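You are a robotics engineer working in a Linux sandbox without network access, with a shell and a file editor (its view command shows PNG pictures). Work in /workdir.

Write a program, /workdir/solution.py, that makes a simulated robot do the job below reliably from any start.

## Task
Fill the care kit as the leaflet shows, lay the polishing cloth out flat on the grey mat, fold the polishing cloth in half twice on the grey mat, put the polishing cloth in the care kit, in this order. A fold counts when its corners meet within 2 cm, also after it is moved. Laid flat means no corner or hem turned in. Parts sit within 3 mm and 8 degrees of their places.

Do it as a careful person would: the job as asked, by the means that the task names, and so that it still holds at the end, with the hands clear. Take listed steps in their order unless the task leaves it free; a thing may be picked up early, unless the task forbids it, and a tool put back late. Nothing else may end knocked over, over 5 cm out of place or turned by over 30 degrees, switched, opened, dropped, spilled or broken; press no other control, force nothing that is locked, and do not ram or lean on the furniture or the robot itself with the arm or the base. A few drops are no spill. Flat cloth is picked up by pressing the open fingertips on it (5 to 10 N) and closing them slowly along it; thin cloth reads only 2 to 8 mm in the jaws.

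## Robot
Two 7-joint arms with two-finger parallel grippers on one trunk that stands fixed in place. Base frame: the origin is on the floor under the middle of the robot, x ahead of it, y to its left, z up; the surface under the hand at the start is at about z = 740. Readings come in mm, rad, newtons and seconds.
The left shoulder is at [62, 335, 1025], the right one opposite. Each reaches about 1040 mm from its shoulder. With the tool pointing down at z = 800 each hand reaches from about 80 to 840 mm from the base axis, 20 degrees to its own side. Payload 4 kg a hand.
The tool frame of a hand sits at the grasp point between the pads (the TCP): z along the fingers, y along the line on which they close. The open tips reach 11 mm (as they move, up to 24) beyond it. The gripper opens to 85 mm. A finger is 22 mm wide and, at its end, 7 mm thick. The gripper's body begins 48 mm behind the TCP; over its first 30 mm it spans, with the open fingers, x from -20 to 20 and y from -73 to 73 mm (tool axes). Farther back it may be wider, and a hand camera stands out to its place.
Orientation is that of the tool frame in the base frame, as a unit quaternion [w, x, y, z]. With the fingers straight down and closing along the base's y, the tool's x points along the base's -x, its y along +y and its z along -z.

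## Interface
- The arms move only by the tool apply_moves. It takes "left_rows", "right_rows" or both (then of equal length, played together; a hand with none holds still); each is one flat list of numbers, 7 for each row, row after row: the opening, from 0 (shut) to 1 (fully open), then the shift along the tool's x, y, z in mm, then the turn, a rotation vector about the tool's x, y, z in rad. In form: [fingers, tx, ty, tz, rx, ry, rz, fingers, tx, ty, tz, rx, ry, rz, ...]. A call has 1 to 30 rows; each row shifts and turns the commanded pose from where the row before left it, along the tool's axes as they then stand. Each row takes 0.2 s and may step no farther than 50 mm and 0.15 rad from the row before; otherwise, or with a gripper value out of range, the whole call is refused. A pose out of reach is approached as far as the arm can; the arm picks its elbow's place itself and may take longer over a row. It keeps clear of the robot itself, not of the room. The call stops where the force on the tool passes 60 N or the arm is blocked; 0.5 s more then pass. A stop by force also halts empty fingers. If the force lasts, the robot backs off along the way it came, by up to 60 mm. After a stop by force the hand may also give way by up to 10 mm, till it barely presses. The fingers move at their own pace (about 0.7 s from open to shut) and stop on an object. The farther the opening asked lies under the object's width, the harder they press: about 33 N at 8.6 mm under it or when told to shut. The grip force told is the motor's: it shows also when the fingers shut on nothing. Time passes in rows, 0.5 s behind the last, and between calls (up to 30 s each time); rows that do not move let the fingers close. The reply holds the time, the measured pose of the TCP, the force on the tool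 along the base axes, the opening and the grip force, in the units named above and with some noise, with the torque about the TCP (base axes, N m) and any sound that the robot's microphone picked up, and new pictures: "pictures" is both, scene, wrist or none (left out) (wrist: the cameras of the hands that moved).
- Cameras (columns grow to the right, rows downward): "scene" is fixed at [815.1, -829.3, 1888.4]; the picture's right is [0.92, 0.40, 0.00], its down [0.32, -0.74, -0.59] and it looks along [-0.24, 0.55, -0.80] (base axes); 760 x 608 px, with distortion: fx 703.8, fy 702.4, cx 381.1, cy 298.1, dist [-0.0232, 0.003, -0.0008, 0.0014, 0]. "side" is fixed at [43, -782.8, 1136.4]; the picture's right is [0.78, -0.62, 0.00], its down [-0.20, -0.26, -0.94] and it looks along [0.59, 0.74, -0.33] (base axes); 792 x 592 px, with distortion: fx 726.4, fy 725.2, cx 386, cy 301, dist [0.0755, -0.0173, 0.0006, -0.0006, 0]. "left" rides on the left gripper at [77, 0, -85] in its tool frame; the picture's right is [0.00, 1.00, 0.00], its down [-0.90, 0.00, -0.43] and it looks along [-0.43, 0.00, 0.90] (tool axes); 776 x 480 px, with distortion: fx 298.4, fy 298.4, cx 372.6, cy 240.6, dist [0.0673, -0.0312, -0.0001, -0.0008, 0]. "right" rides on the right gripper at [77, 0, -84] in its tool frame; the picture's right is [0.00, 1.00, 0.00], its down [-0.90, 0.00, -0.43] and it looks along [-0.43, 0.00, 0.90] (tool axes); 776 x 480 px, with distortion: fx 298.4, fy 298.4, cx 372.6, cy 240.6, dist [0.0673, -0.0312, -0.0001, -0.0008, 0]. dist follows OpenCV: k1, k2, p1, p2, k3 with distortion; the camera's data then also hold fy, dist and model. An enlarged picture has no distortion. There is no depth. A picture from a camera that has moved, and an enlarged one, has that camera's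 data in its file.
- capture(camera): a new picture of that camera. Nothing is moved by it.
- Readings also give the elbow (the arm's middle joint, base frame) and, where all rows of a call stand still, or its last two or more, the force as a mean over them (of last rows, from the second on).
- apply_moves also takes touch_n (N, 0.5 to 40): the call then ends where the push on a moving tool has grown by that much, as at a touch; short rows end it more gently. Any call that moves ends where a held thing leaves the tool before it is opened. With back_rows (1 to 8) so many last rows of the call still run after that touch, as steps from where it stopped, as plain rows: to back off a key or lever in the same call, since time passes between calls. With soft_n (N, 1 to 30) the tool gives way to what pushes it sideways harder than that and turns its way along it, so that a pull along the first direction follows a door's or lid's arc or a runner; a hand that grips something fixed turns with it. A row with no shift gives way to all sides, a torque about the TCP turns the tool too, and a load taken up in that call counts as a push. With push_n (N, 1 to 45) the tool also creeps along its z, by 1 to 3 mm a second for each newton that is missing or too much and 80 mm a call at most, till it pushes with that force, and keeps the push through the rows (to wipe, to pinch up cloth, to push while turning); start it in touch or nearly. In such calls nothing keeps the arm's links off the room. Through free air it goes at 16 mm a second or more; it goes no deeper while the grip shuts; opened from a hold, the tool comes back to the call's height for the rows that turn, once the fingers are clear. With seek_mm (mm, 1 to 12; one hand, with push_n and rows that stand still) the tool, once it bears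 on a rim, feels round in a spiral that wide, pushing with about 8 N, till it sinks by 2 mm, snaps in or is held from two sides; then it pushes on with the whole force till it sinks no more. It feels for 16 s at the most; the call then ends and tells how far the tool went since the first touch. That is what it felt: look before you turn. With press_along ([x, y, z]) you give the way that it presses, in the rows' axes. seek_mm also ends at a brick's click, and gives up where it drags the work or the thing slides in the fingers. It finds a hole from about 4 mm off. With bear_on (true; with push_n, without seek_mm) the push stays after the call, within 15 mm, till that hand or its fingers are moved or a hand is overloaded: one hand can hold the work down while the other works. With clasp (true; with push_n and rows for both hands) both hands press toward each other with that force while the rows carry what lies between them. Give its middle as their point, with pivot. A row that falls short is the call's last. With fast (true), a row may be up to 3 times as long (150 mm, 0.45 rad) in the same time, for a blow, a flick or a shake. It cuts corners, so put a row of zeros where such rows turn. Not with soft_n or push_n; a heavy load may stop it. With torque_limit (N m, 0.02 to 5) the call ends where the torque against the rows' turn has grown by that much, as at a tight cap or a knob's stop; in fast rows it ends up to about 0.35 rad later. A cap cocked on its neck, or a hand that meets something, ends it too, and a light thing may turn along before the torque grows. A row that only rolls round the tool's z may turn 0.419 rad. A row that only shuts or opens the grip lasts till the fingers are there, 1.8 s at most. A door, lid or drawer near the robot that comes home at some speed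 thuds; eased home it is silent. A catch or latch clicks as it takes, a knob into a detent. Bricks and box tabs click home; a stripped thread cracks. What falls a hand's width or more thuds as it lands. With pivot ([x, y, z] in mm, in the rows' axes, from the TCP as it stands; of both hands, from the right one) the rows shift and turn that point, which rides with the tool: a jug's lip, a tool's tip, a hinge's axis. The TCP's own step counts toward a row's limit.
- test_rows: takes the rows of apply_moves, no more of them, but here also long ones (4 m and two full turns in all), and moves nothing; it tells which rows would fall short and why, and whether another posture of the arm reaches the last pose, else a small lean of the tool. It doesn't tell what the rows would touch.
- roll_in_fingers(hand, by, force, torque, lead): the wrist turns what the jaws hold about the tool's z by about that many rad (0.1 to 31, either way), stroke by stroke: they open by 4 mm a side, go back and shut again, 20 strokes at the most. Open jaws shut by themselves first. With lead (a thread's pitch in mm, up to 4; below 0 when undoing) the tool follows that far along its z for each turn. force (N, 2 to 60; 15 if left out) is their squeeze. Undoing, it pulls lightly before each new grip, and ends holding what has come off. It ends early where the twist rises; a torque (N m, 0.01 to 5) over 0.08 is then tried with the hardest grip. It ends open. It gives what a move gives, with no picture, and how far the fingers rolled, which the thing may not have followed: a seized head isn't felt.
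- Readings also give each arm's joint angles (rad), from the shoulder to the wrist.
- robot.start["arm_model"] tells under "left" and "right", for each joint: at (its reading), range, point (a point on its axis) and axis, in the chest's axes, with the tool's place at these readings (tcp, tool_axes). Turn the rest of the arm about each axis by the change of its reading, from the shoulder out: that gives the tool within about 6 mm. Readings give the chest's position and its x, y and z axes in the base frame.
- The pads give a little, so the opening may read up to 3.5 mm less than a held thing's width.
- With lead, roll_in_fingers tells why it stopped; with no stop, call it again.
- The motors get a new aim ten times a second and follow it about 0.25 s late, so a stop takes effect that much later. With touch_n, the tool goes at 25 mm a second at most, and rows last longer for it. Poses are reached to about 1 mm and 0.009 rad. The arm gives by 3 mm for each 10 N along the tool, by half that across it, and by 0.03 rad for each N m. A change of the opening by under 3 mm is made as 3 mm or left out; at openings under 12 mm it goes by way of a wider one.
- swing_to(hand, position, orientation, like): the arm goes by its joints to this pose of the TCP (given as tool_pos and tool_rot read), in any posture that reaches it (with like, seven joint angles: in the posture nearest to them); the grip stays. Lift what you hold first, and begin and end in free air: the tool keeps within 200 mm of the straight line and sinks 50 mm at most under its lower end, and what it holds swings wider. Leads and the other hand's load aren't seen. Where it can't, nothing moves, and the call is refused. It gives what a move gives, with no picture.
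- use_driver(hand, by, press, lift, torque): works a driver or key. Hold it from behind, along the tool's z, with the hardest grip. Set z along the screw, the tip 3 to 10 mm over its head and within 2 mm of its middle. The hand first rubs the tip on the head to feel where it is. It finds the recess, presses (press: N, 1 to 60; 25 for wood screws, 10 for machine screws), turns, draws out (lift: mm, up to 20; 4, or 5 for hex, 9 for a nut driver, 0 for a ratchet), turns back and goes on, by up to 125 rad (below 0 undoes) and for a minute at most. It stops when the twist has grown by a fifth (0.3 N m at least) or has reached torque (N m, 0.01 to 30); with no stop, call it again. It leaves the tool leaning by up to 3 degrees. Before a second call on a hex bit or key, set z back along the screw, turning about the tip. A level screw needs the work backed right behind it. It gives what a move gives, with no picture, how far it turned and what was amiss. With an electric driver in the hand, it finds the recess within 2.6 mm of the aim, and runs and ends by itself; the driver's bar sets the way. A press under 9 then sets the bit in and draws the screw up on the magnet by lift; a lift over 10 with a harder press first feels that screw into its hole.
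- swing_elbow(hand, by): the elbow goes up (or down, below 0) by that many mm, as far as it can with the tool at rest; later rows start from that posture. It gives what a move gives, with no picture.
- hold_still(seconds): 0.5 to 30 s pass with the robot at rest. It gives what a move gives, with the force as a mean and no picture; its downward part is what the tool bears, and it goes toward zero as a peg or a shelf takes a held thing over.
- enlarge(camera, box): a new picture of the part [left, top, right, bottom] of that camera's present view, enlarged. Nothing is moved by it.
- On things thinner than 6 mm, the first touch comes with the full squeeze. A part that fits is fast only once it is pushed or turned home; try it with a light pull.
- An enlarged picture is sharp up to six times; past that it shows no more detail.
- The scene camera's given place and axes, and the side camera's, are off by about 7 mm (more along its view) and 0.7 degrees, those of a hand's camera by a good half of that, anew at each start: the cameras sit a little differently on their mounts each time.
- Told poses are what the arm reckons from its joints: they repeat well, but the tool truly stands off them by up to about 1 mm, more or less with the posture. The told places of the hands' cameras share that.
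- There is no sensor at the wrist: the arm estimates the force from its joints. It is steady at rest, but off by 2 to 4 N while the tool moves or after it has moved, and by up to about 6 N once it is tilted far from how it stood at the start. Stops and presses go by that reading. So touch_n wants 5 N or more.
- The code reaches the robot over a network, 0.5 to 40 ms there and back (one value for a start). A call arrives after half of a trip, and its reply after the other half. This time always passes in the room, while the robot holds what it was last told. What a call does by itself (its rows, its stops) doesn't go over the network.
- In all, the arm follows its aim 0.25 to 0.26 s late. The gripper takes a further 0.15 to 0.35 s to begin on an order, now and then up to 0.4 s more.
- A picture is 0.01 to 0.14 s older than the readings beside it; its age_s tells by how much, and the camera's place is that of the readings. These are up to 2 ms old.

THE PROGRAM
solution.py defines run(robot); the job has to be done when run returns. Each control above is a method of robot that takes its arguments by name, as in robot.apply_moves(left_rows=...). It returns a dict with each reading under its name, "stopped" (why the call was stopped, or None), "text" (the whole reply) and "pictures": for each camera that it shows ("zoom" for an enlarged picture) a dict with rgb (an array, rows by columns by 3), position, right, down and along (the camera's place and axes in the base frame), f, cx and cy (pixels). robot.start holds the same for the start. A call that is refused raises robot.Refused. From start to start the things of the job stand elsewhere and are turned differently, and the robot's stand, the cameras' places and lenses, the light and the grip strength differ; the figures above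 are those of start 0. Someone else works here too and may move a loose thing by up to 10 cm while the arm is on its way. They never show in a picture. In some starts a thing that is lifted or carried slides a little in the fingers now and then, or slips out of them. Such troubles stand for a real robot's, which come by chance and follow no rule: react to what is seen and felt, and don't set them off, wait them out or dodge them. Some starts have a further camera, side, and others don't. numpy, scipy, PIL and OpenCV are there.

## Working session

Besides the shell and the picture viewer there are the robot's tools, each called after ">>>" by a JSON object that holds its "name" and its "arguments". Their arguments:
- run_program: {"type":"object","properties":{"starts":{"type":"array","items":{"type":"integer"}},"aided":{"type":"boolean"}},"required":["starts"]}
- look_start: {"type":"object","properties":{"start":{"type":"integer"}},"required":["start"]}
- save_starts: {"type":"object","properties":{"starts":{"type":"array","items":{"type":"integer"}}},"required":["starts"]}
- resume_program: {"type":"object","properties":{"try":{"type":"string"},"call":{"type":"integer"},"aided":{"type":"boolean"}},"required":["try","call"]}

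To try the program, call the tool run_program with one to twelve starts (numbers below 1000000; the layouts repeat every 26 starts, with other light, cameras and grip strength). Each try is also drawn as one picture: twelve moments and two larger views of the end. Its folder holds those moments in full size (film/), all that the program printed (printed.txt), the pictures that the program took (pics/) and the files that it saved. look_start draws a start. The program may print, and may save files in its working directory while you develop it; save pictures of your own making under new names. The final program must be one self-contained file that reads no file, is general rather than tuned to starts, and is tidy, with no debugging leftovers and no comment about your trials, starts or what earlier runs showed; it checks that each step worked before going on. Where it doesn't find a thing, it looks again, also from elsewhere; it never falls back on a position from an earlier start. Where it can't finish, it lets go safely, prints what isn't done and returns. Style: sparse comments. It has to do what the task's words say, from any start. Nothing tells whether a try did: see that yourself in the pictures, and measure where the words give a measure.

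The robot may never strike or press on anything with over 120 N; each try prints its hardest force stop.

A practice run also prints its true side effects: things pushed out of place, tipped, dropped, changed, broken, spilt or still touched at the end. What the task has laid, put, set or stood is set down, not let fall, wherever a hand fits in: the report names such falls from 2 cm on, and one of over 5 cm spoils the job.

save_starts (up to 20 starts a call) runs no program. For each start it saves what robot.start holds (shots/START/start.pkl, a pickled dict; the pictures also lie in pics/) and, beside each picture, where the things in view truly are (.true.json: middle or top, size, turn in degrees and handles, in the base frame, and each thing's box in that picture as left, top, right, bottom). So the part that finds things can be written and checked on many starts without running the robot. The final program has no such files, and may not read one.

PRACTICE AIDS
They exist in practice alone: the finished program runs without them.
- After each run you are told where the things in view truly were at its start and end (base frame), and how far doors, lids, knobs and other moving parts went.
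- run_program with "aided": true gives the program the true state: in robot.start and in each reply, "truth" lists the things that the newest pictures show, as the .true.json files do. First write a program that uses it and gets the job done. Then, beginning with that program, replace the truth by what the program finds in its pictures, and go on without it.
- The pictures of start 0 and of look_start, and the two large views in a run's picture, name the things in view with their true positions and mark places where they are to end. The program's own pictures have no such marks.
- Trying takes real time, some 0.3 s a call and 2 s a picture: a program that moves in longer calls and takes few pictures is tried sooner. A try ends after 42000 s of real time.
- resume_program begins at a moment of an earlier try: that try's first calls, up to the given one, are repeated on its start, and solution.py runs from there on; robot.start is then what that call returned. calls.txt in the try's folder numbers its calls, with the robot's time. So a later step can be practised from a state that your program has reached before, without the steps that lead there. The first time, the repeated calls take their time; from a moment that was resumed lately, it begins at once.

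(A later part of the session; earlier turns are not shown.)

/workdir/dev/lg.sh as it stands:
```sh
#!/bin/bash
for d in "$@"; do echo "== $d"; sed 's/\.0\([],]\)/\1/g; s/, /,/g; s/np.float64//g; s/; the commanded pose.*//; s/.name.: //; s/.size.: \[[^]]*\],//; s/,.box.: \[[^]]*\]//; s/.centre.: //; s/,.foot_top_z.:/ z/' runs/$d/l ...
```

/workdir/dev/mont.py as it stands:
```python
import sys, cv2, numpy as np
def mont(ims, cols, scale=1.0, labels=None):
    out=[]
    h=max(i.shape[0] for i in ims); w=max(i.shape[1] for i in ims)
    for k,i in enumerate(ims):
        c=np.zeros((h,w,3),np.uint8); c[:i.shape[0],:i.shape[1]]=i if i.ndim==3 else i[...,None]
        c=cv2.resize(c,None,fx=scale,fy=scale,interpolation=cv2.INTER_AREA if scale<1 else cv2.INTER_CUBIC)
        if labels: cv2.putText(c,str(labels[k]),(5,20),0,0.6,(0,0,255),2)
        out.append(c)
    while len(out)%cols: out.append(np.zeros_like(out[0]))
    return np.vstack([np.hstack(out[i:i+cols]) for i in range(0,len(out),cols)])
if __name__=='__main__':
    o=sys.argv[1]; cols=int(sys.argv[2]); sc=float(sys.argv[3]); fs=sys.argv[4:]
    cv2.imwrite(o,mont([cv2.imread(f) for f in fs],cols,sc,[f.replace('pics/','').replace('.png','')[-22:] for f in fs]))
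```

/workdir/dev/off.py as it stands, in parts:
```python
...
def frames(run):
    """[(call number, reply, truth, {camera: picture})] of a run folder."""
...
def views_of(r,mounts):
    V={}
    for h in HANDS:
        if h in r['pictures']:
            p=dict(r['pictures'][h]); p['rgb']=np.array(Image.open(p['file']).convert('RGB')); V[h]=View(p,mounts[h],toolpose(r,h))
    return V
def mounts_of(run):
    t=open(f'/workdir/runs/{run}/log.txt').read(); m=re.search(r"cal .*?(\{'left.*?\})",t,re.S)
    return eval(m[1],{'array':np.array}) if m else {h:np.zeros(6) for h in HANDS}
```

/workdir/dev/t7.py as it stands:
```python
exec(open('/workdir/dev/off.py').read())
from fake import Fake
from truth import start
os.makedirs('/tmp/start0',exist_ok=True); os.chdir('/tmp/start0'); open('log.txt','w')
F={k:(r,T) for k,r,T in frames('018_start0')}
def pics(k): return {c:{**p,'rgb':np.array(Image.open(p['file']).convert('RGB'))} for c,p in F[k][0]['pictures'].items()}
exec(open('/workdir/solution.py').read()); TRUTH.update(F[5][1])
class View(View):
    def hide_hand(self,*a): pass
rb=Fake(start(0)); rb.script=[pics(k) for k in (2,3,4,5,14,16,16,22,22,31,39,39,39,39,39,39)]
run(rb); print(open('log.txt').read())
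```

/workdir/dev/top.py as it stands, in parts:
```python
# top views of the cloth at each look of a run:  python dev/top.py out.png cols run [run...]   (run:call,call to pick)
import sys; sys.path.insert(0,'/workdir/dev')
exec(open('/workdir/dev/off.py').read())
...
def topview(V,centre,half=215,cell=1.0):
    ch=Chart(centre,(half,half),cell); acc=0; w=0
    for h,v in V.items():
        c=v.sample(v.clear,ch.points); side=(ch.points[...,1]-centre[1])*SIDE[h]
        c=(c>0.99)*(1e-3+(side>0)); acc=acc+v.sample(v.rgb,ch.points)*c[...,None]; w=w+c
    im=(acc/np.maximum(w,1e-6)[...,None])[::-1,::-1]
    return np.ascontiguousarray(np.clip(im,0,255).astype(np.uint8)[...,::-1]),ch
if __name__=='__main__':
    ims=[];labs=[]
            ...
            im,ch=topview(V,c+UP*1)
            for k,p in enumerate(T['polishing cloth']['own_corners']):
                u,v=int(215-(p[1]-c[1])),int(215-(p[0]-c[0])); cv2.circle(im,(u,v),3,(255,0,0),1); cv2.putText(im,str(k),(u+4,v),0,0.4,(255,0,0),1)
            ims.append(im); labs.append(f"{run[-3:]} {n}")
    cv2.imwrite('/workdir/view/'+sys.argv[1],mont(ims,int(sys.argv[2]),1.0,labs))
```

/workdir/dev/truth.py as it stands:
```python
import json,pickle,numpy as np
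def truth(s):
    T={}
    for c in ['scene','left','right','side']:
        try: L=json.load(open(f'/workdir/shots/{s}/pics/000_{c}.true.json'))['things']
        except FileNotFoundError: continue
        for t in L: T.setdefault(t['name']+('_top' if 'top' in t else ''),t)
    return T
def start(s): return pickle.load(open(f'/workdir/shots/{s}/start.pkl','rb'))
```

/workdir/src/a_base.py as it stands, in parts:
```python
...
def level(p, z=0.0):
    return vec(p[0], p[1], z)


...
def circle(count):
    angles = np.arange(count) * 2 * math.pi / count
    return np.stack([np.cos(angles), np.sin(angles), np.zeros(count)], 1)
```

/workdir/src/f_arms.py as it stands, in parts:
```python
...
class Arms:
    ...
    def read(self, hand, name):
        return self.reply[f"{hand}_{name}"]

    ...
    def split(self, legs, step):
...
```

```bash
cd /workdir; sed -i 's/rb.script=.*/rb.script=[pics(k) for k in (2,3,4,5,14,16,16,16,16,22,22,31,31,31,31,31,31)]/' dev/t7.py; python dev/t7.py 2>&1 | tail -18 | cut -c1-170
```

```text
  [28] see A=0.953 L=[292, 291, 298, 295] tips=[89, 103, 82, 98] T [[506, -50], [457, -130], [724, -157], [728, 84]] open=0.44 top=772 max=345
[28] t=63.2 tug
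  [30] see A=0.953 L=[292, 291, 298, 295] tips=[89, 103, 82, 98] T [[506, -50], [457, -130], [724, -157], [728, 84]] open=0.44 top=772 max=345
[30] t=69.0 fold_once
   pinch 36 l=2.4/0 r=2.4/0
  [36] see A=0.475 L=[295, 140, 302, 145] tips=[74, 114, 113, 104, 84] T [[506, -50], [457, -130], [724, -157], [728, 84]] open=0.44 top=772 max=345
[36] t=84.4 fold_twice
   pinch 42 l=2.4/0 r=28.0/0
    tent l=2.4/0 r=28.0/0 ten 0.0 [[506, -50, 741], [457, -130, 749], [724, -157, 741], [728, 84, 742]]
   overhang [152, 151] true far up/low [84, 155] near up/low [165, 95]
    hang l=2.4/0 r=2.4/0 ten 0.0 [[506, -50, 741], [457, -130, 749], [724, -157, 741], [728, 84, 742]]
  [45] see A=0.248 L=[148, 143, 140, 143] tips=[104, 83, 126] T [[506, -50], [457, -130], [724, -157], [728, 84]] open=0.44 top=772 max=345
[45] t=106.7 stow
   pinch 52 l=2.4/0 r=2.4/0
    plough l=2.4/0 r=2.4/0 ten 0.0 [[506, -50, 741], [457, -130, 749], [724, -157, 741], [728, 84, 742]]
    hang l=2.4/0 r=2.4/0 ten 0.0 [[506, -50, 741], [457, -130, 749], [724, -157, 741], [728, 84, 742]]
  [54] see A=0.247 L=[145, 149, 138, 145] tips=[106, 82, 105] T [[506, -50], [457, -130], [724, -157], [728, 84]] open=0.44 top=772 max=345
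```

>>> {"name": "run_program", "arguments": {"starts": [130,131,132,133,134,135,136,138,141,145,149,152], "aided": true}}

```text
start 130: the program ran to its end; ended at 156 s after 44 calls; force stops 0; side effects: none; picture: runs/023_start130/film.png
truly, at the start (base frame, mm): link tube middle [605.0, 358.0, 769.0], turned -48.0 degrees; cleaner bottle middle [671.0, 206.0, 776.0], turned 177.0 degrees; polish tin middle [589.0, 259.0, 754.0], turned 154.0 degrees; black loupe middle [766.0, 289.0, 757.0], turned -10.0 degrees; polishing cloth middle [627.0, -71.0, 748.0], its own corners [[506.0, -50.0, 741.0], [457.0, -130.0, 749.0], [724.0, -157.0, 741.0], [728.0, 84.0, 742.0]], 44% lying open; grey mat top [615.0, -60.0, 740.0], turned -90.0 degrees; care kit top [557.0, -382.0, 745.0], turned -90.0 degrees; care kit middle [595.0, -382.0, 753.0], turned -90.0 degrees
truly, at the end (base frame, mm): link tube middle [605.0, 358.0, 769.0], turned -48.0 degrees; cleaner bottle middle [671.0, 206.0, 776.0], turned 177.0 degrees; polish tin middle [589.0, 259.0, 754.0], turned 154.0 degrees; black loupe middle [766.0, 289.0, 757.0], turned -10.0 degrees; polishing cloth middle [607.0, -314.0, 756.0], its own corners [[673.0, -208.0, 741.0], [682.0, -237.0, 742.0], [520.0, -451.0, 754.0], [627.0, -328.0, 775.0]], 30% lying open; grey mat top [615.0, -60.0, 740.0], turned -90.0 degrees; care kit top [557.0, -382.0, 745.0], turned -90.0 degrees; care kit middle [595.0, -382.0, 753.0], turned -90.0 degrees; steel clamp nut middle [478.0, -744.0, 755.0], turned -90.0 degrees; clamp board middle [512.0, -766.0, 753.0], turned -90.0 degrees; tool rest middle [545.0, -766.0, 765.0], turned -90.0 degrees; brass bearing cap middle [618.0, -770.0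, 752.0], turned -90.0 degrees; brass bearing cap middle [618.0, -826.0, 752.0], turned -90.0 degrees; pulley spindle middle [550.0, -890.0, 774.0], turned -90.0 degrees; headstock middle [690.0, -798.0, 769.0], turned -90.0 degrees

start 131: the program ran to its end; ended at 82 s after 21 calls; force stops 0; side effects: none; picture: runs/023_start131/film.png
truly, at the start (base frame, mm): link tube middle [663.0, 289.0, 769.0], turned 45.0 degrees; cleaner bottle middle [741.0, 306.0, 776.0], turned 0.0 degrees; polish tin middle [769.0, 427.0, 754.0], turned 79.0 degrees; black loupe middle [667.0, 229.0, 757.0], turned 131.0 degrees; polishing cloth middle [710.0, -27.0, 748.0], its own corners [[600.0, 24.0, 741.0], [531.0, -37.0, 748.0], [783.0, -134.0, 741.0], [853.0, 94.0, 741.0]], 44% lying open; grey mat top [715.0, -10.0, 740.0], turned -90.0 degrees; care kit top [657.0, -332.0, 745.0], turned -90.0 degrees
truly, at the end (base frame, mm): link tube middle [663.0, 289.0, 769.0], turned 45.0 degrees; cleaner bottle middle [741.0, 306.0, 776.0], turned 0.0 degrees; polish tin middle [769.0, 427.0, 754.0], turned 79.0 degrees; black loupe middle [667.0, 229.0, 757.0], turned 131.0 degrees; polishing cloth middle [723.0, -20.0, 741.0], its own corners [[572.0, 127.0, 741.0], [575.0, -174.0, 741.0], [873.0, -157.0, 742.0], [861.0, 135.0, 744.0]], 98% lying open; grey mat top [715.0, -10.0, 740.0], turned -90.0 degrees; care kit top [657.0, -332.0, 745.0], turned -90.0 degrees; care kit leaflet middle [1020.0, -83.0, 873.0], turned -90.0 degrees; care kit middle [695.0, -332.0, 753.0], turned -90.0 degrees

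start 132: the program ran to its end; ended at 153 s after 44 calls; force stops 0; side effects: none; picture: runs/023_start132/film.png
truly, at the start (base frame, mm): link tube middle [605.0, 343.0, 769.0], turned -121.0 degrees; cleaner bottle middle [523.0, 251.0, 776.0], turned -161.0 degrees; polish tin middle [660.0, 263.0, 754.0], turned 72.0 degrees; black loupe middle [743.0, 316.0, 757.0], turned -96.0 degrees; polishing cloth middle [665.0, 26.0, 748.0], its own corners [[545.0, 4.0, 741.0], [524.0, -85.0, 748.0], [785.0, -22.0, 741.0], [710.0, 206.0, 742.0]], 44% lying open; grey mat top [665.0, -10.0, 740.0], turned -90.0 degrees; care kit top [607.0, -332.0, 745.0], turned -90.0 degrees
truly, at the end (base frame, mm): link tube middle [605.0, 343.0, 769.0], turned -121.0 degrees; cleaner bottle middle [523.0, 251.0, 776.0], turned -161.0 degrees; polish tin middle [660.0, 263.0, 754.0], turned 72.0 degrees; black loupe middle [743.0, 316.0, 757.0], turned -96.0 degrees; polishing cloth middle [626.0, -339.0, 753.0], its own corners [[572.0, -413.0, 751.0], [573.0, -412.0, 750.0], [547.0, -395.0, 755.0], [555.0, -396.0, 759.0]], 25% lying open; grey mat top [665.0, -10.0, 740.0], turned -90.0 degrees; care kit top [607.0, -332.0, 745.0], turned -90.0 degrees; care kit middle [645.0, -332.0, 753.0], turned -90.0 degrees; steel clamp nut middle [528.0, -694.0, 755.0], turned -90.0 degrees; clamp board middle [562.0, -716.0, 753.0], turned -90.0 degrees; tool rest middle [595.0, -716.0, 765.0], turned -90.0 degrees; steel clamp nut middle [528.0, -738.0, 755.0], turned -90.0 degrees; brass bearing cap middle [668.0, -720.0, 752.0], turned -90.0 degrees; brass bearing cap middle [668.0, -776.0, 752.0], turned -90.0 degrees; pulley spindle middle [600.0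, -840.0, 774.0], turned -90.0 degrees; headstock middle [740.0, -748.0, 769.0], turned -90.0 degrees

start 133: the program ran to its end; ended at 88 s after 26 calls; force stops 0; side effects: none; picture: runs/023_start133/film.png
truly, at the start (base frame, mm): link tube middle [771.0, 270.0, 769.0], turned -60.0 degrees; cleaner bottle middle [721.0, 241.0, 776.0], turned 149.0 degrees; polish tin middle [671.0, 306.0, 754.0], turned 82.0 degrees; black loupe middle [607.0, 369.0, 757.0], turned 38.0 degrees; polishing cloth middle [703.0, 17.0, 748.0], its own corners [[582.0, 40.0, 741.0], [531.0, -36.0, 749.0], [797.0, -73.0, 741.0], [809.0, 169.0, 742.0]], 44% lying open; grey mat top [715.0, -10.0, 740.0], turned -90.0 degrees; care kit top [657.0, -332.0, 745.0], turned -90.0 degrees
truly, at the end (base frame, mm): link tube middle [771.0, 270.0, 769.0], turned -60.0 degrees; cleaner bottle middle [721.0, 241.0, 776.0], turned 149.0 degrees; polish tin middle [671.0, 306.0, 754.0], turned 82.0 degrees; black loupe middle [607.0, 369.0, 757.0], turned 38.0 degrees; polishing cloth middle [742.0, 0.0, 742.0], its own corners [[596.0, 148.0, 741.0], [599.0, -146.0, 741.0], [887.0, -147.0, 743.0], [888.0, 150.0, 745.0]], 97% lying open; grey mat top [715.0, -10.0, 740.0], turned -90.0 degrees; care kit top [657.0, -332.0, 745.0], turned -90.0 degrees; care kit leaflet middle [992.0, 6.0, 873.0], turned -90.0 degrees; care kit middle [695.0, -332.0, 753.0], turned -90.0 degrees

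start 134: the program ran to its end; ended at 154 s after 41 calls; force stops 0; side effects: ck cloth is still touched; picture: runs/023_start134/film.png
truly, at the start (base frame, mm): link tube middle [554.0, 398.0, 769.0], turned 162.0 degrees; cleaner bottle middle [542.0, 258.0, 776.0], turned -160.0 degrees; polish tin middle [718.0, 300.0, 754.0], turned -124.0 degrees; black loupe middle [609.0, 278.0, 757.0], turned -77.0 degrees; polishing cloth middle [602.0, 53.0, 748.0], its own corners [[488.0, 96.0, 741.0], [424.0, 30.0, 749.0], [683.0, -49.0, 741.0], [736.0, 184.0, 742.0]], 45% lying open; grey mat top [615.0, 40.0, 740.0], turned -90.0 degrees; care kit top [557.0, -282.0, 745.0], turned -90.0 degrees
truly, at the end (base frame, mm): link tube middle [554.0, 398.0, 769.0], turned 162.0 degrees; cleaner bottle middle [542.0, 258.0, 776.0], turned -160.0 degrees; polish tin middle [718.0, 300.0, 754.0], turned -124.0 degrees; black loupe middle [609.0, 278.0, 757.0], turned -77.0 degrees; polishing cloth middle [621.0, 28.0, 748.0], its own corners [[638.0, 44.0, 741.0], [685.0, -63.0, 741.0], [642.0, -80.0, 741.0], [681.0, 29.0, 741.0]], 30% lying open; grey mat top [615.0, 40.0, 740.0], turned -90.0 degrees; care kit top [557.0, -282.0, 745.0], turned -90.0 degrees; care kit middle [595.0, -282.0, 753.0], turned -90.0 degrees; care kit leaflet middle [917.0, -129.0, 873.0], turned -80.0 degrees

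start 135: the program ran to its end; ended at 148 s after 45 calls; force stops 0; side effects: none; picture: runs/023_start135/film.png
truly, at the start (base frame, mm): link tube middle [484.0, 324.0, 769.0], turned -56.0 degrees; cleaner bottle middle [427.0, 252.0, 776.0], turned -24.0 degrees; polish tin middle [663.0, 262.0, 754.0], turned -157.0 degrees; black loupe middle [620.0, 413.0, 757.0], turned 21.0 degrees; polishing cloth middle [605.0, 37.0, 748.0], its own corners [[484.0, 49.0, 741.0], [439.0, -30.0, 748.0], [709.0, -43.0, 741.0], [699.0, 198.0, 742.0]], 44% lying open; grey mat top [615.0, 40.0, 740.0], turned -90.0 degrees; care kit top [557.0, -282.0, 745.0], turned -90.0 degrees; care kit middle [595.0, -282.0, 753.0], turned -90.0 degrees
truly, at the end (base frame, mm): link tube middle [484.0, 324.0, 769.0], turned -56.0 degrees; cleaner bottle middle [427.0, 252.0, 776.0], turned -24.0 degrees; polish tin middle [663.0, 262.0, 754.0], turned -157.0 degrees; black loupe middle [620.0, 413.0, 757.0], turned 21.0 degrees; polishing cloth middle [595.0, -285.0, 757.0], its own corners [[517.0, -356.0, 753.0], [629.0, -231.0, 746.0], [502.0, -352.0, 746.0], [512.0, -348.0, 756.0]], 27% lying open; grey mat top [615.0, 40.0, 740.0], turned -90.0 degrees; care kit top [557.0, -282.0, 745.0], turned -90.0 degrees; care kit middle [595.0, -282.0, 753.0], turned -90.0 degrees; steel clamp nut middle [478.0, -644.0, 755.0], turned -90.0 degrees; clamp board middle [512.0, -666.0, 753.0], turned -90.0 degrees; tool rest middle [545.0, -666.0, 765.0], turned -90.0 degrees; brass bearing cap middle [618.0, -670.0, 752.0], turned -90.0 degrees; brass bearing cap middle [618.0, -726.0, 752.0], turned -90.0 degrees; pulley spindle middle [550.0, -790.0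, 774.0], turned -90.0 degrees; headstock middle [690.0, -698.0, 769.0], turned -90.0 degrees

start 136: the program ran to its end; ended at 149 s after 43 calls; force stops 0; side effects: none; picture: runs/023_start136/film.png
truly, at the start (base frame, mm): link tube middle [772.0, 351.0, 769.0], turned 83.0 degrees; cleaner bottle middle [702.0, 399.0, 776.0], turned -2.0 degrees; polish tin middle [556.0, 254.0, 754.0], turned -10.0 degrees; black loupe middle [458.0, 287.0, 757.0], turned -9.0 degrees; polishing cloth middle [657.0, 15.0, 747.0], its own corners [[539.0, -15.0, 741.0], [522.0, -104.0, 745.0], [780.0, -25.0, 741.0], [693.0, 198.0, 741.0]], 44% lying open; grey mat top [615.0, -10.0, 740.0], turned -90.0 degrees; care kit top [557.0, -332.0, 745.0], turned -90.0 degrees; care kit middle [595.0, -332.0, 753.0], turned -90.0 degrees
truly, at the end (base frame, mm): link tube middle [772.0, 351.0, 769.0], turned 83.0 degrees; cleaner bottle middle [702.0, 399.0, 776.0], turned -2.0 degrees; polish tin middle [556.0, 254.0, 754.0], turned -10.0 degrees; black loupe middle [458.0, 287.0, 757.0], turned -9.0 degrees; polishing cloth middle [567.0, -332.0, 749.0], its own corners [[503.0, -413.0, 759.0], [527.0, -396.0, 755.0], [494.0, -397.0, 753.0], [503.0, -401.0, 756.0]], 26% lying open; grey mat top [615.0, -10.0, 740.0], turned -90.0 degrees; care kit top [557.0, -332.0, 745.0], turned -90.0 degrees; care kit middle [595.0, -332.0, 753.0], turned -90.0 degrees; steel clamp nut middle [478.0, -694.0, 755.0], turned -90.0 degrees; clamp board middle [512.0, -716.0, 753.0], turned -90.0 degrees; brass bearing cap middle [618.0, -720.0, 752.0], turned -90.0 degrees; brass bearing cap middle [618.0, -776.0, 752.0], turned -90.0 degrees; headstock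 middle [690.0, -748.0, 769.0], turned -90.0 degrees

start 138: the program ran to its end; ended at 76 s after 25 calls; force stops 0; side effects: none; picture: runs/023_start138/film.png
truly, at the start (base frame, mm): link tube middle [545.0, 432.0, 769.0], turned 167.0 degrees; cleaner bottle middle [523.0, 307.0, 776.0], turned 12.0 degrees; polish tin middle [677.0, 376.0, 754.0], turned -81.0 degrees; black loupe middle [703.0, 288.0, 757.0], turned 141.0 degrees; polishing cloth middle [634.0, 41.0, 747.0], its own corners [[513.0, 56.0, 741.0], [465.0, -18.0, 743.0], [734.0, -42.0, 741.0], [734.0, 198.0, 742.0]], 44% lying open; grey mat top [665.0, 40.0, 740.0], turned -90.0 degrees; care kit top [607.0, -282.0, 745.0], turned -90.0 degrees; care kit middle [645.0, -282.0, 753.0], turned -90.0 degrees
truly, at the end (base frame, mm): link tube middle [545.0, 432.0, 769.0], turned 167.0 degrees; cleaner bottle middle [523.0, 307.0, 776.0], turned 12.0 degrees; polish tin middle [677.0, 376.0, 754.0], turned -81.0 degrees; black loupe middle [703.0, 288.0, 757.0], turned 141.0 degrees; polishing cloth middle [710.0, 78.0, 741.0], its own corners [[559.0, 216.0, 741.0], [560.0, -72.0, 741.0], [857.0, -59.0, 742.0], [829.0, 200.0, 741.0]], 97% lying open; grey mat top [665.0, 40.0, 740.0], turned -90.0 degrees; care kit top [607.0, -282.0, 745.0], turned -90.0 degrees; care kit middle [645.0, -282.0, 753.0], turned -90.0 degrees; care kit leaflet middle [955.0, -4.0, 873.0], turned -90.0 degrees

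start 141: the program ran to its end; ended at 158 s after 46 calls; force stops 0; side effects: none; picture: runs/023_start141/film.png
truly, at the start (base frame, mm): link tube middle [680.0, 305.0, 769.0], turned 121.0 degrees; cleaner bottle middle [550.0, 344.0, 776.0], turned -97.0 degrees; polish tin middle [574.0, 265.0, 754.0], turned -179.0 degrees; black loupe middle [710.0, 255.0, 757.0], turned -129.0 degrees; polishing cloth middle [709.0, 42.0, 748.0], its own corners [[589.0, 17.0, 741.0], [571.0, -70.0, 742.0], [826.0, -7.0, 741.0], [750.0, 224.0, 742.0]], 44% lying open; grey mat top [665.0, 40.0, 740.0], turned -90.0 degrees; care kit top [607.0, -282.0, 745.0], turned -90.0 degrees; care kit middle [645.0, -282.0, 753.0], turned -90.0 degrees
truly, at the end (base frame, mm): link tube middle [680.0, 305.0, 769.0], turned 121.0 degrees; cleaner bottle middle [550.0, 344.0, 776.0], turned -97.0 degrees; polish tin middle [574.0, 265.0, 754.0], turned -179.0 degrees; black loupe middle [710.0, 255.0, 757.0], turned -129.0 degrees; polishing cloth middle [651.0, -208.0, 758.0], its own corners [[713.0, -118.0, 741.0], [717.0, -140.0, 742.0], [575.0, -359.0, 749.0], [688.0, -199.0, 783.0]], 31% lying open; grey mat top [665.0, 40.0, 740.0], turned -90.0 degrees; care kit top [607.0, -282.0, 745.0], turned -90.0 degrees; care kit middle [645.0, -282.0, 753.0], turned -90.0 degrees; steel clamp nut middle [528.0, -644.0, 755.0], turned -90.0 degrees; clamp board middle [562.0, -666.0, 753.0], turned -90.0 degrees

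start 145: the program ran to its end; ended at 157 s after 46 calls; force stops 0; side effects: none; picture: runs/023_start145/film.png
truly, at the start (base frame, mm): link tube middle [622.0, 295.0, 769.0], turned -102.0 degrees; cleaner bottle middle [617.0, 244.0, 776.0], turned 176.0 degrees; polish tin middle [752.0, 318.0, 754.0], turned -35.0 degrees; black loupe middle [493.0, 286.0, 757.0], turned -165.0 degrees; polishing cloth middle [561.0, 19.0, 748.0], its own corners [[441.0, 35.0, 741.0], [395.0, -40.0, 742.0], [659.0, -67.0, 741.0], [658.0, 176.0, 742.0]], 45% lying open; grey mat top [565.0, -10.0, 740.0], turned -90.0 degrees; care kit top [507.0, -332.0, 745.0], turned -90.0 degrees; care kit middle [545.0, -332.0, 753.0], turned -90.0 degrees
truly, at the end (base frame, mm): link tube middle [622.0, 295.0, 769.0], turned -102.0 degrees; cleaner bottle middle [617.0, 244.0, 776.0], turned 176.0 degrees; polish tin middle [752.0, 318.0, 754.0], turned -35.0 degrees; black loupe middle [493.0, 286.0, 757.0], turned -165.0 degrees; polishing cloth middle [563.0, -281.0, 758.0], its own corners [[680.0, -207.0, 757.0], [672.0, -209.0, 754.0], [476.0, -411.0, 757.0], [475.0, -401.0, 755.0]], 32% lying open; grey mat top [565.0, -10.0, 740.0], turned -90.0 degrees; care kit top [507.0, -332.0, 745.0], turned -90.0 degrees; care kit middle [545.0, -332.0, 753.0], turned -90.0 degrees; steel clamp nut middle [428.0, -694.0, 755.0], turned -90.0 degrees; clamp board middle [462.0, -716.0, 753.0], turned -90.0 degrees; tool rest middle [495.0, -716.0, 765.0], turned -90.0 degrees; brass bearing cap middle [568.0, -720.0, 752.0], turned -90.0 degrees; brass bearing cap middle [568.0, -776.0, 752.0], turned -90.0 degrees; pulley spindle middle [500.0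, -840.0, 774.0], turned -90.0 degrees; headstock middle [640.0, -748.0, 769.0], turned -90.0 degrees

start 149: the program ran to its end; ended at 161 s after 42 calls; force stops 0; side effects: none; picture: runs/023_start149/film.png
truly, at the start (base frame, mm): link tube middle [679.0, 487.0, 769.0], turned -84.0 degrees; cleaner bottle middle [479.0, 480.0, 776.0], turned 174.0 degrees; polish tin middle [703.0, 408.0, 754.0], turned 132.0 degrees; black loupe middle [498.0, 306.0, 757.0], turned 138.0 degrees; polishing cloth middle [687.0, 155.0, 747.0], its own corners [[565.0, 168.0, 741.0], [521.0, 91.0, 744.0], [788.0, 74.0, 741.0], [782.0, 315.0, 742.0]], 44% lying open; grey mat top [665.0, 90.0, 740.0], turned -90.0 degrees; care kit top [607.0, -232.0, 745.0], turned -90.0 degrees
truly, at the end (base frame, mm): link tube middle [679.0, 487.0, 769.0], turned -84.0 degrees; cleaner bottle middle [479.0, 480.0, 776.0], turned 174.0 degrees; polish tin middle [703.0, 408.0, 754.0], turned 132.0 degrees; black loupe middle [498.0, 306.0, 757.0], turned 138.0 degrees; polishing cloth middle [615.0, -5.0, 744.0], its own corners [[698.0, -71.0, 741.0], [686.0, -75.0, 741.0], [674.0, -83.0, 748.0], [686.0, -79.0, 741.0]], 28% lying open; grey mat top [665.0, 90.0, 740.0], turned -90.0 degrees; care kit top [607.0, -232.0, 745.0], turned -90.0 degrees; care kit middle [645.0, -232.0, 753.0], turned -90.0 degrees; care kit leaflet middle [953.0, 16.0, 873.0], turned -93.0 degrees

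start 152: the program ran to its end; ended at 177 s after 48 calls; force stops 0; side effects: none; picture: runs/023_start152/film.png
truly, at the start (base frame, mm): link tube middle [545.0, 220.0, 769.0], turned -13.0 degrees; cleaner bottle middle [485.0, 217.0, 776.0], turned -133.0 degrees; polish tin middle [779.0, 361.0, 754.0], turned 42.0 degrees; black loupe middle [630.0, 278.0, 757.0], turned 17.0 degrees; polishing cloth middle [634.0, 23.0, 748.0], its own corners [[516.0, 57.0, 741.0], [458.0, -13.0, 748.0], [721.0, -75.0, 741.0], [754.0, 164.0, 741.0]], 44% lying open; grey mat top [665.0, -10.0, 740.0], turned -90.0 degrees; care kit top [607.0, -332.0, 745.0], turned -90.0 degrees; care kit middle [645.0, -332.0, 753.0], turned -90.0 degrees
truly, at the end (base frame, mm): link tube middle [545.0, 220.0, 769.0], turned -13.0 degrees; cleaner bottle middle [485.0, 217.0, 776.0], turned -133.0 degrees; polish tin middle [779.0, 361.0, 754.0], turned 42.0 degrees; black loupe middle [630.0, 278.0, 757.0], turned 17.0 degrees; polishing cloth middle [625.0, -337.0, 751.0], its own corners [[560.0, -417.0, 752.0], [577.0, -412.0, 747.0], [538.0, -390.0, 746.0], [554.0, -389.0, 760.0]], 27% lying open; grey mat top [665.0, -10.0, 740.0], turned -90.0 degrees; care kit top [607.0, -332.0, 745.0], turned -90.0 degrees; care kit middle [645.0, -332.0, 753.0], turned -90.0 degrees; steel clamp nut middle [528.0, -694.0, 755.0], turned -90.0 degrees; clamp board middle [562.0, -716.0, 753.0], turned -90.0 degrees; tool rest middle [595.0, -716.0, 765.0], turned -90.0 degrees; steel clamp nut middle [528.0, -738.0, 755.0], turned -90.0 degrees; brass bearing cap middle [668.0, -720.0, 752.0], turned -90.0 degrees; brass bearing cap middle [668.0, -776.0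, 752.0], turned -90.0 degrees; pulley spindle middle [600.0, -840.0, 774.0], turned -90.0 degrees; headstock middle [740.0, -748.0, 769.0], turned -90.0 degrees
```

```bash
cd /workdir; for d in runs/023_*; do bash dev/lg.sh $(basename $d) | grep -v '^cal\|flatten\|spread\|tug\|\] t=' | sed 's/tips=[^T]*//; s/ open=[0-9.]*//; s/ see / /' | awk '/A=0.4[0-4]/{next} {print}' | cut -c1-140; done
```

```text
== 023_start130
{'width': 36,'upright': 5} {'width': 50,'gap': 28,'rise': 45,'inward': 12} {'pin': 40,'slant': -6}
   pinch 38 l=4.3/5 r=2.4/5
  [15] A=0.905 L=[274,290,288,285] T [[470,79],[473,-216],[762,-190],[745,97]] top=755 max=415
  [17] A=0.949 L=[289,289,298,295] T [[467,77],[474,-215],[773,-195],[756,100]] top=747 max=423
  [19] A=0.952 L=[289,296,300,293] T [[464,82],[473,-218],[773,-195],[754,98]] top=748 max=423
   pinch 36 l=7.1/11 r=8.0/13
  [25] A=0.490 L=[305,147,301,138] T [[466,-116],[468,-124],[748,-13],[741,-25]] top=753 max=301
   pinch 42 l=3.2/7 r=27.2/1
    tent l=3.2/7 r=26.7/0 ten 0.0 [[469,-96,741],[478,-102,741],[728,-4,743],[729,-11,741]]
   overhang [123,135] true far up/low [121,122] near up/low [121,136]
    hang l=3.2/6 r=3.2/3 ten 0.8 [[607,-65,742],[603,-81,766],[628,-66,770],[623,-68,765]]
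  [34] A=0.257 L=[142,144,168,128] T [[701,-63],[673,-81],[679,-74],[679,-79]] top=765 max=33
   pinch 52 l=2.8/6 r=5.2/2
    plough l=2.8/6 r=5.2/2 ten -0.0 [[693,-57,741],[667,-76,741],[661,-62,750],[662,-74,742]]
    hang l=2.8/6 r=1.3/21 ten 0.2 [[691,-56,741],[665,-77,742],[611,-63,900],[615,49,790]]
  [43] A=0.297 L=[94,181,137,249] T [[673,-208],[682,-237],[520,-451],[627,-328]] top=783 max=287
== 023_start131
{'width': 36,'upright': 5} {'width': 48,'gap': 34,'rise': 52,'inward': 16} {'pin': 34,'slant': -7}
   pinch 38 l=2.5/43 r=2.2/11
  [15] A=0.843 L=[275,289,286,247] T [[572,126],[574,-167],[862,-133],[848,118]] top=764 max=395
  [17] A=0.935 L=[287,290,295,292] T [[575,123],[576,-171],[873,-157],[862,136]] top=748 max=420
  [19] A=0.946 L=[288,297,297,291] T [[572,127],[575,-174],[873,-157],[861,135]] top=748 max=421
    <20> left hand out of reach,approached as far as the arm can: row 10 (row 10: the arm would meet the other arm; short by 23.0 mm and 0.0
TROUBLE Blocked('stopped in row 10 (left hand): the arm was blocked (arm near the other arm)
    <21> stops so far: 1
== 023_start132
{'width': 36,'upright': 5} {'width': 46,'gap': 22,'rise': 45,'inward': 12} {'pin': 46,'slant': -4}
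   pinch 38 l=2.0/36 r=2.0/36
  [15] A=0.907 L=[279,289,292,284] T [[524,136],[518,-158],[811,-136],[801,149]] top=754 max=418
  [17] A=0.941 L=[290,288,296,295] T [[522,135],[523,-157],[822,-142],[811,153]] top=747 max=423
  [19] A=0.947 L=[290,296,299,294] T [[518,141],[521,-160],[821,-142],[809,151]] top=747 max=424
   pinch 36 l=7.2/18 r=2.3/4
  [25] A=0.486 L=[303,146,293,147] T [[515,-105],[512,-106],[793,-1],[792,-11]] top=751 max=300
   pinch 42 l=4.3/11 r=20.3/0
    tent l=2.9/6 r=20.3/0 ten 0.5 [[522,-85,741],[520,-84,742],[774,9,746],[778,4,741]]
   overhang [130,126] true far up/low [127,129] near up/low [121,127]
    hang l=2.9/5 r=3.2/8 ten 0.9 [[665,-58,751],[643,-72,766],[667,-46,760],[661,-50,757]]
  [34] A=0.253 L=[147,144,153,152] T [[693,-77],[677,-84],[686,-66],[688,-70]] top=760 max=20
   pinch 58 l=4.3/8 r=4.3/9
    plough l=4.3/8 r=4.3/9 ten -0.2 [[650,-74,742],[649,-76,745],[652,-62,751],[651,-65,744]]
    hang l=4.3/7 r=4.1/8 ten -0.5 [[598,-74,886],[597,-77,888],[600,-62,895],[600,-65,888]]
  [43] A=0.250 L=[151,144,127,156] T [[572,-413],[573,-412],[547,-395],[555,-396]] top=774 max=31
== 023_start133
{'width': 30,'upright': 5} {'width': 50,'gap': 28,'rise': 45,'inward': 12} {'pin': 40,'slant': -4}
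   pinch 38 l=2.4/4 r=2.4/6
  [15] A=0.893 L=[287,289,257,287] T [[562,132],[602,-159],[860,-142],[851,146]] top=760 max=405
  [17] A=0.921 L=[292,290,270,295] T [[567,135],[601,-156],[871,-146],[859,151]] top=760 max=414
  [19] A=0.923 L=[294,290,272,295] T [[576,143],[598,-151],[871,-146],[869,151]] top=759 max=413
  [21] A=0.933 L=[293,291,280,297] T [[587,147],[598,-147],[880,-147],[879,150]] top=758 max=415
  [23] A=0.938 L=[294,291,286,295] T [[596,148],[599,-146],[887,-147],[888,150]] top=758 max=414
    <24> left hand out of reach,approached as far as the arm can: row 10 (row 10: the arm would meet the other arm; short by 21.0 mm and 0.0
    <25> left hand out of reach,approached as far as the arm can: row 1 (row 1: the arm would meet the other arm; short by 11.0 mm and 0.0 r
TROUBLE Blocked('stopped in row 1 (left hand): the arm was blocked (arm near the other arm)
    <26> stops so far: 1
== 023_start134
{'width': 30,'upright': 5} {'width': 48,'gap': 34,'rise': 52,'inward': 16} {'pin': 40,'slant': -6}
   pinch 38 l=6.1/20 r=1.5/39
  [17] A=0.879 L=[285,285,258,288] T [[463,179],[501,-110],[761,-89],[751,202]] top=763 max=401
  [19] A=0.914 L=[289,289,273,294] T [[470,184],[500,-108],[773,-91],[760,206]] top=762 max=409
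  [21] A=0.936 L=[290,288,286,295] T [[480,187],[497,-105],[784,-91],[772,207]] top=756 max=416
  [23] A=0.943 L=[293,298,288,295] T [[477,193],[494,-108],[784,-91],[772,206]] top=751 max=419
   pinch 30 l=1.9/5 r=1.5/39
  [29] A=0.481 L=[297,148,297,145] T [[465,-112],[467,-112],[748,-10],[746,-15]] top=752 max=301
   pinch 42 l=3.0/5 r=33.4/0
    tent l=3.0/4 r=33.1/0 ten 0.4 [[465,-91,741],[468,-90,742],[728,8,742],[730,6,741]]
   overhang [131,139] true far up/low [123,131] near up/low [132,140]
    hang l=3.0/4 r=6.8/15 ten 1.5 [[521,-11,741],[601,-70,760],[617,-68,771],[631,23,741]]
  [38] A=0.289 L=[149,147,133,176] T [[632,49],[686,-63],[673,-81],[672,24]] top=784 max=136
   pinch 52 l=4.2/5 r=0.0/31
TROUBLE Slipped('the folded cloth was missed')
== 023_start135
{'width': 30,'upright': 5} {'width': 46,'gap': 22,'rise': 45,'inward': 12} {'pin': 34,'slant': -7}
   pinch 38 l=2.4/28 r=1.9/28
  [16] A=0.885 L=[277,290,278,277] T [[475,188],[478,-107],[759,-91],[754,188]] top=756 max=404
  [18] A=0.941 L=[288,288,291,295] T [[475,186],[476,-107],[770,-100],[765,195]] top=752 max=418
  [20] A=0.952 L=[293,297,293,294] T [[472,191],[474,-110],[770,-100],[765,195]] top=748 max=422
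   pinch 30 l=1.9/4 r=3.1/4
  [26] A=0.485 L=[298,145,296,147] T [[464,-113],[462,-113],[743,-14],[744,-15]] top=752 max=299
   pinch 42 l=3.6/5 r=20.9/0
    tent l=1.9/28 r=20.9/0 ten -0.1 [[464,-93,741],[471,-91,742],[720,-6,744],[727,-5,741]]
   overhang [131,129] true far up/low [119,130] near up/low [121,130]
    hang l=1.9/27 r=3.1/4 ten -0.4 [[604,-74,747],[597,-70,763],[629,-57,768],[626,-57,755]]
  [35] A=0.248 L=[143,140,159,147] T [[697,-76],[680,-78],[681,-70],[691,-70]] top=764 max=17
   pinch 46 l=6.5/15 r=4.3/8
    plough l=6.5/15 r=4.3/8 ten -1.2 [[665,-72,742],[670,-76,741],[663,-69,756],[665,-67,744]]
    hang l=6.0/14 r=4.1/6 ten -1.2 [[613,-72,898],[615,68,748],[613,-69,912],[614,-67,900]]
  [44] A=0.279 L=[196,145,169,89] T [[517,-356],[629,-231],[502,-352],[512,-348]] top=796 max=175
== 023_start136
{'width': 36,'upright': 16} {'width': 50,'gap': 28,'rise': 45,'inward': 12} {'pin': 46,'slant': -4}
   pinch 38 l=6.1/15 r=1.5/40
  [15] A=0.920 L=[285,287,287,291] T [[475,135],[463,-155],[752,-159],[762,132]] top=750 max=414
  [17] A=0.935 L=[289,296,292,291] T [[472,140],[460,-160],[753,-159],[761,132]] top=748 max=419
    <18> left hand out of reach,approached as far as the arm can: row 10 (row 10: the arm would meet the other arm; short by 21.0 mm and 0.0
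   pinch 36 l=6.8/21 r=1.9/8
  [24] A=0.482 L=[302,145,299,140] T [[464,-108],[461,-108],[743,-5],[741,-12]] top=752 max=300
   pinch 42 l=2.7/5 r=27.4/0
    tent l=2.7/5 r=27.4/0 ten 1.2 [[468,-84,741],[470,-85,742],[721,6,744],[725,2,741]]
   overhang [121,124] true far up/low [119,122] near up/low [120,127]
    hang l=2.7/4 r=2.7/40 ten 2.9 [[603,-64,757],[569,-67,770],[626,-51,774],[619,-52,767]]
  [33] A=0.250 L=[149,145,150,154] T [[684,-89],[655,-69],[678,-73],[680,-78]] top=754 max=35
   pinch 58 l=4.6/9 r=7.6/20
    plough l=4.6/9 r=7.6/20 ten -0.3 [[644,-82,746],[647,-67,740],[646,-71,760],[645,-74,747]]
    hang l=3.4/5 r=6.1/15 ten 0.8 [[591,-82,889],[593,-67,880],[594,-71,905],[593,-73,895]]
  [42] A=0.252 L=[141,158,140,153] T [[503,-413],[527,-396],[494,-397],[503,-401]] top=764 max=33
== 023_start138
{'width': 36,'upright': 16} {'width': 48,'gap': 34,'rise': 52,'inward': 16} {'pin': 40,'slant': -4}
   pinch 38 l=6.4/19 r=2.0/30
  [16] A=0.921 L=[292,284,273,268] T [[522,190],[548,-96],[816,-88],[795,167]] top=755 max=405
  [18] A=0.924 L=[292,285,283,269] T [[532,200],[539,-90],[825,-84],[803,173]] top=751 max=408
  [20] A=0.926 L=[293,284,291,268] T [[541,209],[538,-81],[832,-79],[812,178]] top=750 max=409
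  [22] A=0.934 L=[290,284,297,267] T [[552,209],[546,-81],[845,-71],[819,186]] top=749 max=405
  [24] A=0.939 L=[294,284,296,269] T [[559,216],[560,-72],[857,-59],[829,200]] top=749 max=405
TROUBLE Trouble('the cloth would not lie flat')
== 023_start141
{'width': 36,'upright': 16} {'width': 46,'gap': 22,'rise': 45,'inward': 12} {'pin': 40,'slant': -6}
   pinch 38 l=6.8/13 r=6.8/8
  [17] A=0.917 L=[288,286,284,284] T [[523,202],[524,-90],[809,-81],[815,204]] top=752 max=414
  [19] A=0.944 L=[290,287,293,295] T [[531,206],[524,-87],[819,-86],[824,210]] top=747 max=422
  [21] A=0.951 L=[291,298,295,294] T [[527,210],[522,-92],[819,-86],[821,208]] top=748 max=424
   pinch 36 l=7.5/12 r=7.5/16
  [27] A=0.490 L=[303,147,298,137] T [[514,-109],[519,-114],[796,-3],[791,-14]] top=751 max=301
   pinch 42 l=2.0/26 r=22.1/0
    tent l=2.0/26 r=21.8/0 ten -1.4 [[516,-90,741],[528,-96,741],[775,6,744],[774,-6,741]]
   overhang [126,139] true far up/low [124,122] near up/low [131,141]
    hang l=2.0/26 r=7.1/10 ten 2.5 [[656,-61,741],[641,-69,761],[689,-60,777],[678,-60,762]]
  [36] A=0.262 L=[140,146,167,138] T [[707,-65],[687,-79],[677,-80],[687,-75]] top=764 max=34
   pinch 52 l=6.5/8 r=1.7/26
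    plough l=6.5/8 r=1.7/26 ten -1.1 [[697,-61,741],[670,-76,740],[666,-79,741],[667,-70,741]]
    hang l=6.1/8 r=1.4/26 ten -0.4 [[699,-52,741],[682,-67,741],[615,-80,890],[636,54,777]]
  [45] A=0.310 L=[105,286,29,241] T [[713,-118],[717,-140],[575,-359],[688,-199]] top=783 max=278
== 023_start145
{'width': 42,'upright': 5} {'width': 50,'gap': 28,'rise': 45,'inward': 12} {'pin': 34,'slant': -7}
   pinch 38 l=6.8/14 r=2.8/2
  [15] A=0.910 L=[288,285,286,284] T [[415,128],[428,-162],[718,-132],[704,155]] top=749 max=420
  [17] A=0.934 L=[289,285,294,294] T [[424,135],[430,-156],[727,-139],[715,158]] top=745 max=424
  [19] A=0.926 L=[288,291,296,291] T [[422,141],[429,-159],[727,-139],[712,156]] top=746 max=423
  [21] A=0.935 L=[288,296,297,291] T [[420,143],[425,-159],[725,-140],[711,154]] top=746 max=424
   pinch 42 l=2.5/4 r=2.0/24
  [27] A=0.482 L=[300,145,296,145] T [[417,-106],[412,-107],[692,-2],[693,-4]] top=752 max=299
   pinch 42 l=3.2/5 r=26.5/1
    tent l=2.8/5 r=28.8/0 ten -0.4 [[420,-88,741],[418,-87,742],[672,10,743],[677,7,741]]
   overhang [130,134] true far up/low [123,131] near up/low [132,130]
    hang l=2.8/4 r=6.0/17 ten 1.6 [[541,-60,749],[535,-63,757],[575,-52,771],[552,-59,750]]
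  [36] A=0.252 L=[149,147,152,128] T [[682,-66],[674,-68],[663,-77],[681,-70]] top=763 max=22
   pinch 46 l=2.5/3 r=2.8/6
    plough l=2.5/3 r=2.8/6 ten -1.3 [[671,-67,741],[663,-67,741],[649,-78,741],[651,-69,743]]
    hang l=2.5/3 r=2.0/4 ten -0.7 [[673,-66,741],[664,-67,741],[598,-77,897],[598,-68,898]]
  [45] A=0.314 L=[204,119,291,109] T [[680,-207],[672,-209],[476,-411],[475,-401]] top=782 max=288
== 023_start149
{'width': 42,'upright': 5} {'width': 48,'gap': 34,'rise': 52,'inward': 16} {'pin': 46,'slant': -4}
   pinch 38 l=2.0/43 r=2.0/15
  [15] A=0.920 L=[282,290,291,287] T [[516,234],[519,-61],[810,-41],[798,246]] top=750 max=415
  [17] A=0.949 L=[288,287,300,297] T [[517,233],[521,-58],[820,-46],[808,250]] top=747 max=421
  [19] A=0.954 L=[289,298,301,295] T [[516,240],[519,-62],[819,-46],[805,248]] top=747 max=422
   pinch 42 l=2.4/5 r=2.0/11
  [25] A=0.494 L=[302,146,302,146] T [[516,-91],[511,-90],[793,13],[792,9]] top=752 max=300
   pinch 42 l=4.0/11 r=34.0/0
    tent l=2.4/5 r=33.5/0 ten 0.3 [[513,-63,741],[509,-60,741],[773,31,748],[776,29,741]]
   overhang [127,134] true far up/low [122,124] near up/low [134,135]
    hang l=2.4/5 r=7.2/20 ten 2.9 [[650,-45,748],[630,-53,763],[680,-39,775],[675,-43,759]]
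  [34] A=0.262 L=[132,148,159,142] T [[698,-71],[686,-75],[674,-83],[686,-79]] top=760 max=27
    <35> right hand out of reach,approached as far as the arm can: row 9 (row 9: joint 7 at its end (1 is at the shoulder); short by 14.0 mm
    <36> right hand out of reach,approached as far as the arm can: row 1 (row 1: joint 7 at its end (1 is at the shoulder); short by 14.0 mm
    <37> right hand out of reach,approached as far as the arm can: row 1 (row 1: joint 7 at its end (1 is at the shoulder); short by 15.0 mm
    <38> right hand out of reach,approached as far as the arm can: row 1 (row 1: joint 7 at its end (1 is at the shoulder); short by 15.0 mm
    <39> right hand out of reach,approached as far as the arm can: row 1 (row 1: joint 7 at its end (1 is at the shoulder); short by 15.0 mm
    <40> right hand out of reach,approached as far as the arm can: row 1 (row 1: joint 7 at its end (1 is at the shoulder); short by 15.0 mm
    <41> right hand out of reach,approached as far as the arm can: row 1 (row 1: joint 7 at its end (1 is at the shoulder); short by 15.0 mm
TROUBLE Blocked('a pose is out of reach')
== 023_start152
{'width': 42,'upright': 5} {'width': 46,'gap': 22,'rise': 45,'inward': 12} {'pin': 40,'slant': -4}
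   pinch 38 l=2.8/6 r=2.8/3
  [15] A=0.870 L=[267,291,279,275] T [[530,140],[523,-156],[801,-132],[800,149]] top=760 max=412
  [17] A=0.921 L=[284,290,281,290] T [[526,137],[531,-158],[814,-142],[813,151]] top=752 max=418
  [19] A=0.926 L=[287,290,280,292] T [[534,134],[543,-161],[826,-146],[826,150]] top=752 max=420
  [21] A=0.938 L=[289,289,292,295] T [[542,140],[544,-155],[837,-147],[835,151]] top=749 max=422
  [23] A=0.939 L=[288,296,294,294] T [[538,142],[541,-159],[837,-147],[830,149]] top=749 max=422
   pinch 42 l=2.4/6 r=2.0/23
  [29] A=0.483 L=[301,145,299,145] T [[517,-107],[511,-106],[790,-5],[791,-4]] top=755 max=298
   pinch 42 l=3.2/6 r=20.4/0
    tent l=2.8/5 r=20.0/0 ten 0.1 [[522,-93,741],[521,-91,742],[772,8,753],[773,9,742]]
   overhang [128,129] true far up/low [121,129] near up/low [127,130]
    hang l=2.8/5 r=3.6/5 ten 0.5 [[659,-72,754],[620,-83,770],[674,-49,765],[650,-53,756]]
  [38] A=0.254 L=[145,144,153,160] T [[688,-86],[665,-74],[682,-68],[688,-67]] top=756 max=26
   pinch 52 l=2.8/10 r=4.4/8
    plough l=2.8/10 r=4.4/8 ten 0.3 [[653,-82,751],[653,-80,741],[654,-60,771],[655,-59,750]]
    hang l=2.8/9 r=3.6/5 ten 0.8 [[602,-82,899],[602,-80,890],[604,-59,919],[605,-59,899]]
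  [47] A=0.259 L=[132,166,128,155] T [[560,-417],[577,-412],[538,-390],[554,-389]] top=772 max=45
```

```bash
cd /workdir; cat > dev/sq.py <<'EOF'
# zoomed top views round the cloth:  python dev/sq.py out.png cols half run:call,call ...
import sys; sys.path.insert(0,'/workdir/dev')
exec(open('/workdir/dev/top.py').read().split("if __name__")[0])
ims=[];labs=[]; half=int(sys.argv[3]); cell=half/215
for a in sys.argv[4:]:
    run,_,pick=a.partition(':'); M=mounts_of(run)
    for n,r,T in frames(run):
        if str(n) not in pick.split(','): continue
        t=T['polishing cloth']; C=np.array(t['own_corners']); c=level(t['centre'],C[:,2].min()+1); V=views_of(r,M)
        if 'right' in V: V={'right':V['right']}
        im,ch=topview(V,c,half,cell)
        for k,p in enumerate(C):
            u,v=int(215-(p[1]-c[1])/cell),int(215-(p[0]-c[0])/cell); cv2.circle(im,(u,v),2,(255,0,0),1); cv2.putText(im,str(k),(u+4,v),0,0.4,(255,0,0),1)
        ims.append(im); labs.append(f"{run[-3:]} {n}")
cv2.imwrite('/workdir/view/'+sys.argv[1],mont(ims,int(sys.argv[2]),1.0,labs))
EOF
python dev/sq.py a.png 4 120 023_start130:34 023_start132:34,43 023_start135:35 023_start136:33,42 023_start141:36 023_start145:36 023_start149:34 023_start152:38,47 023_start134:38
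```

```text
(no output)
```

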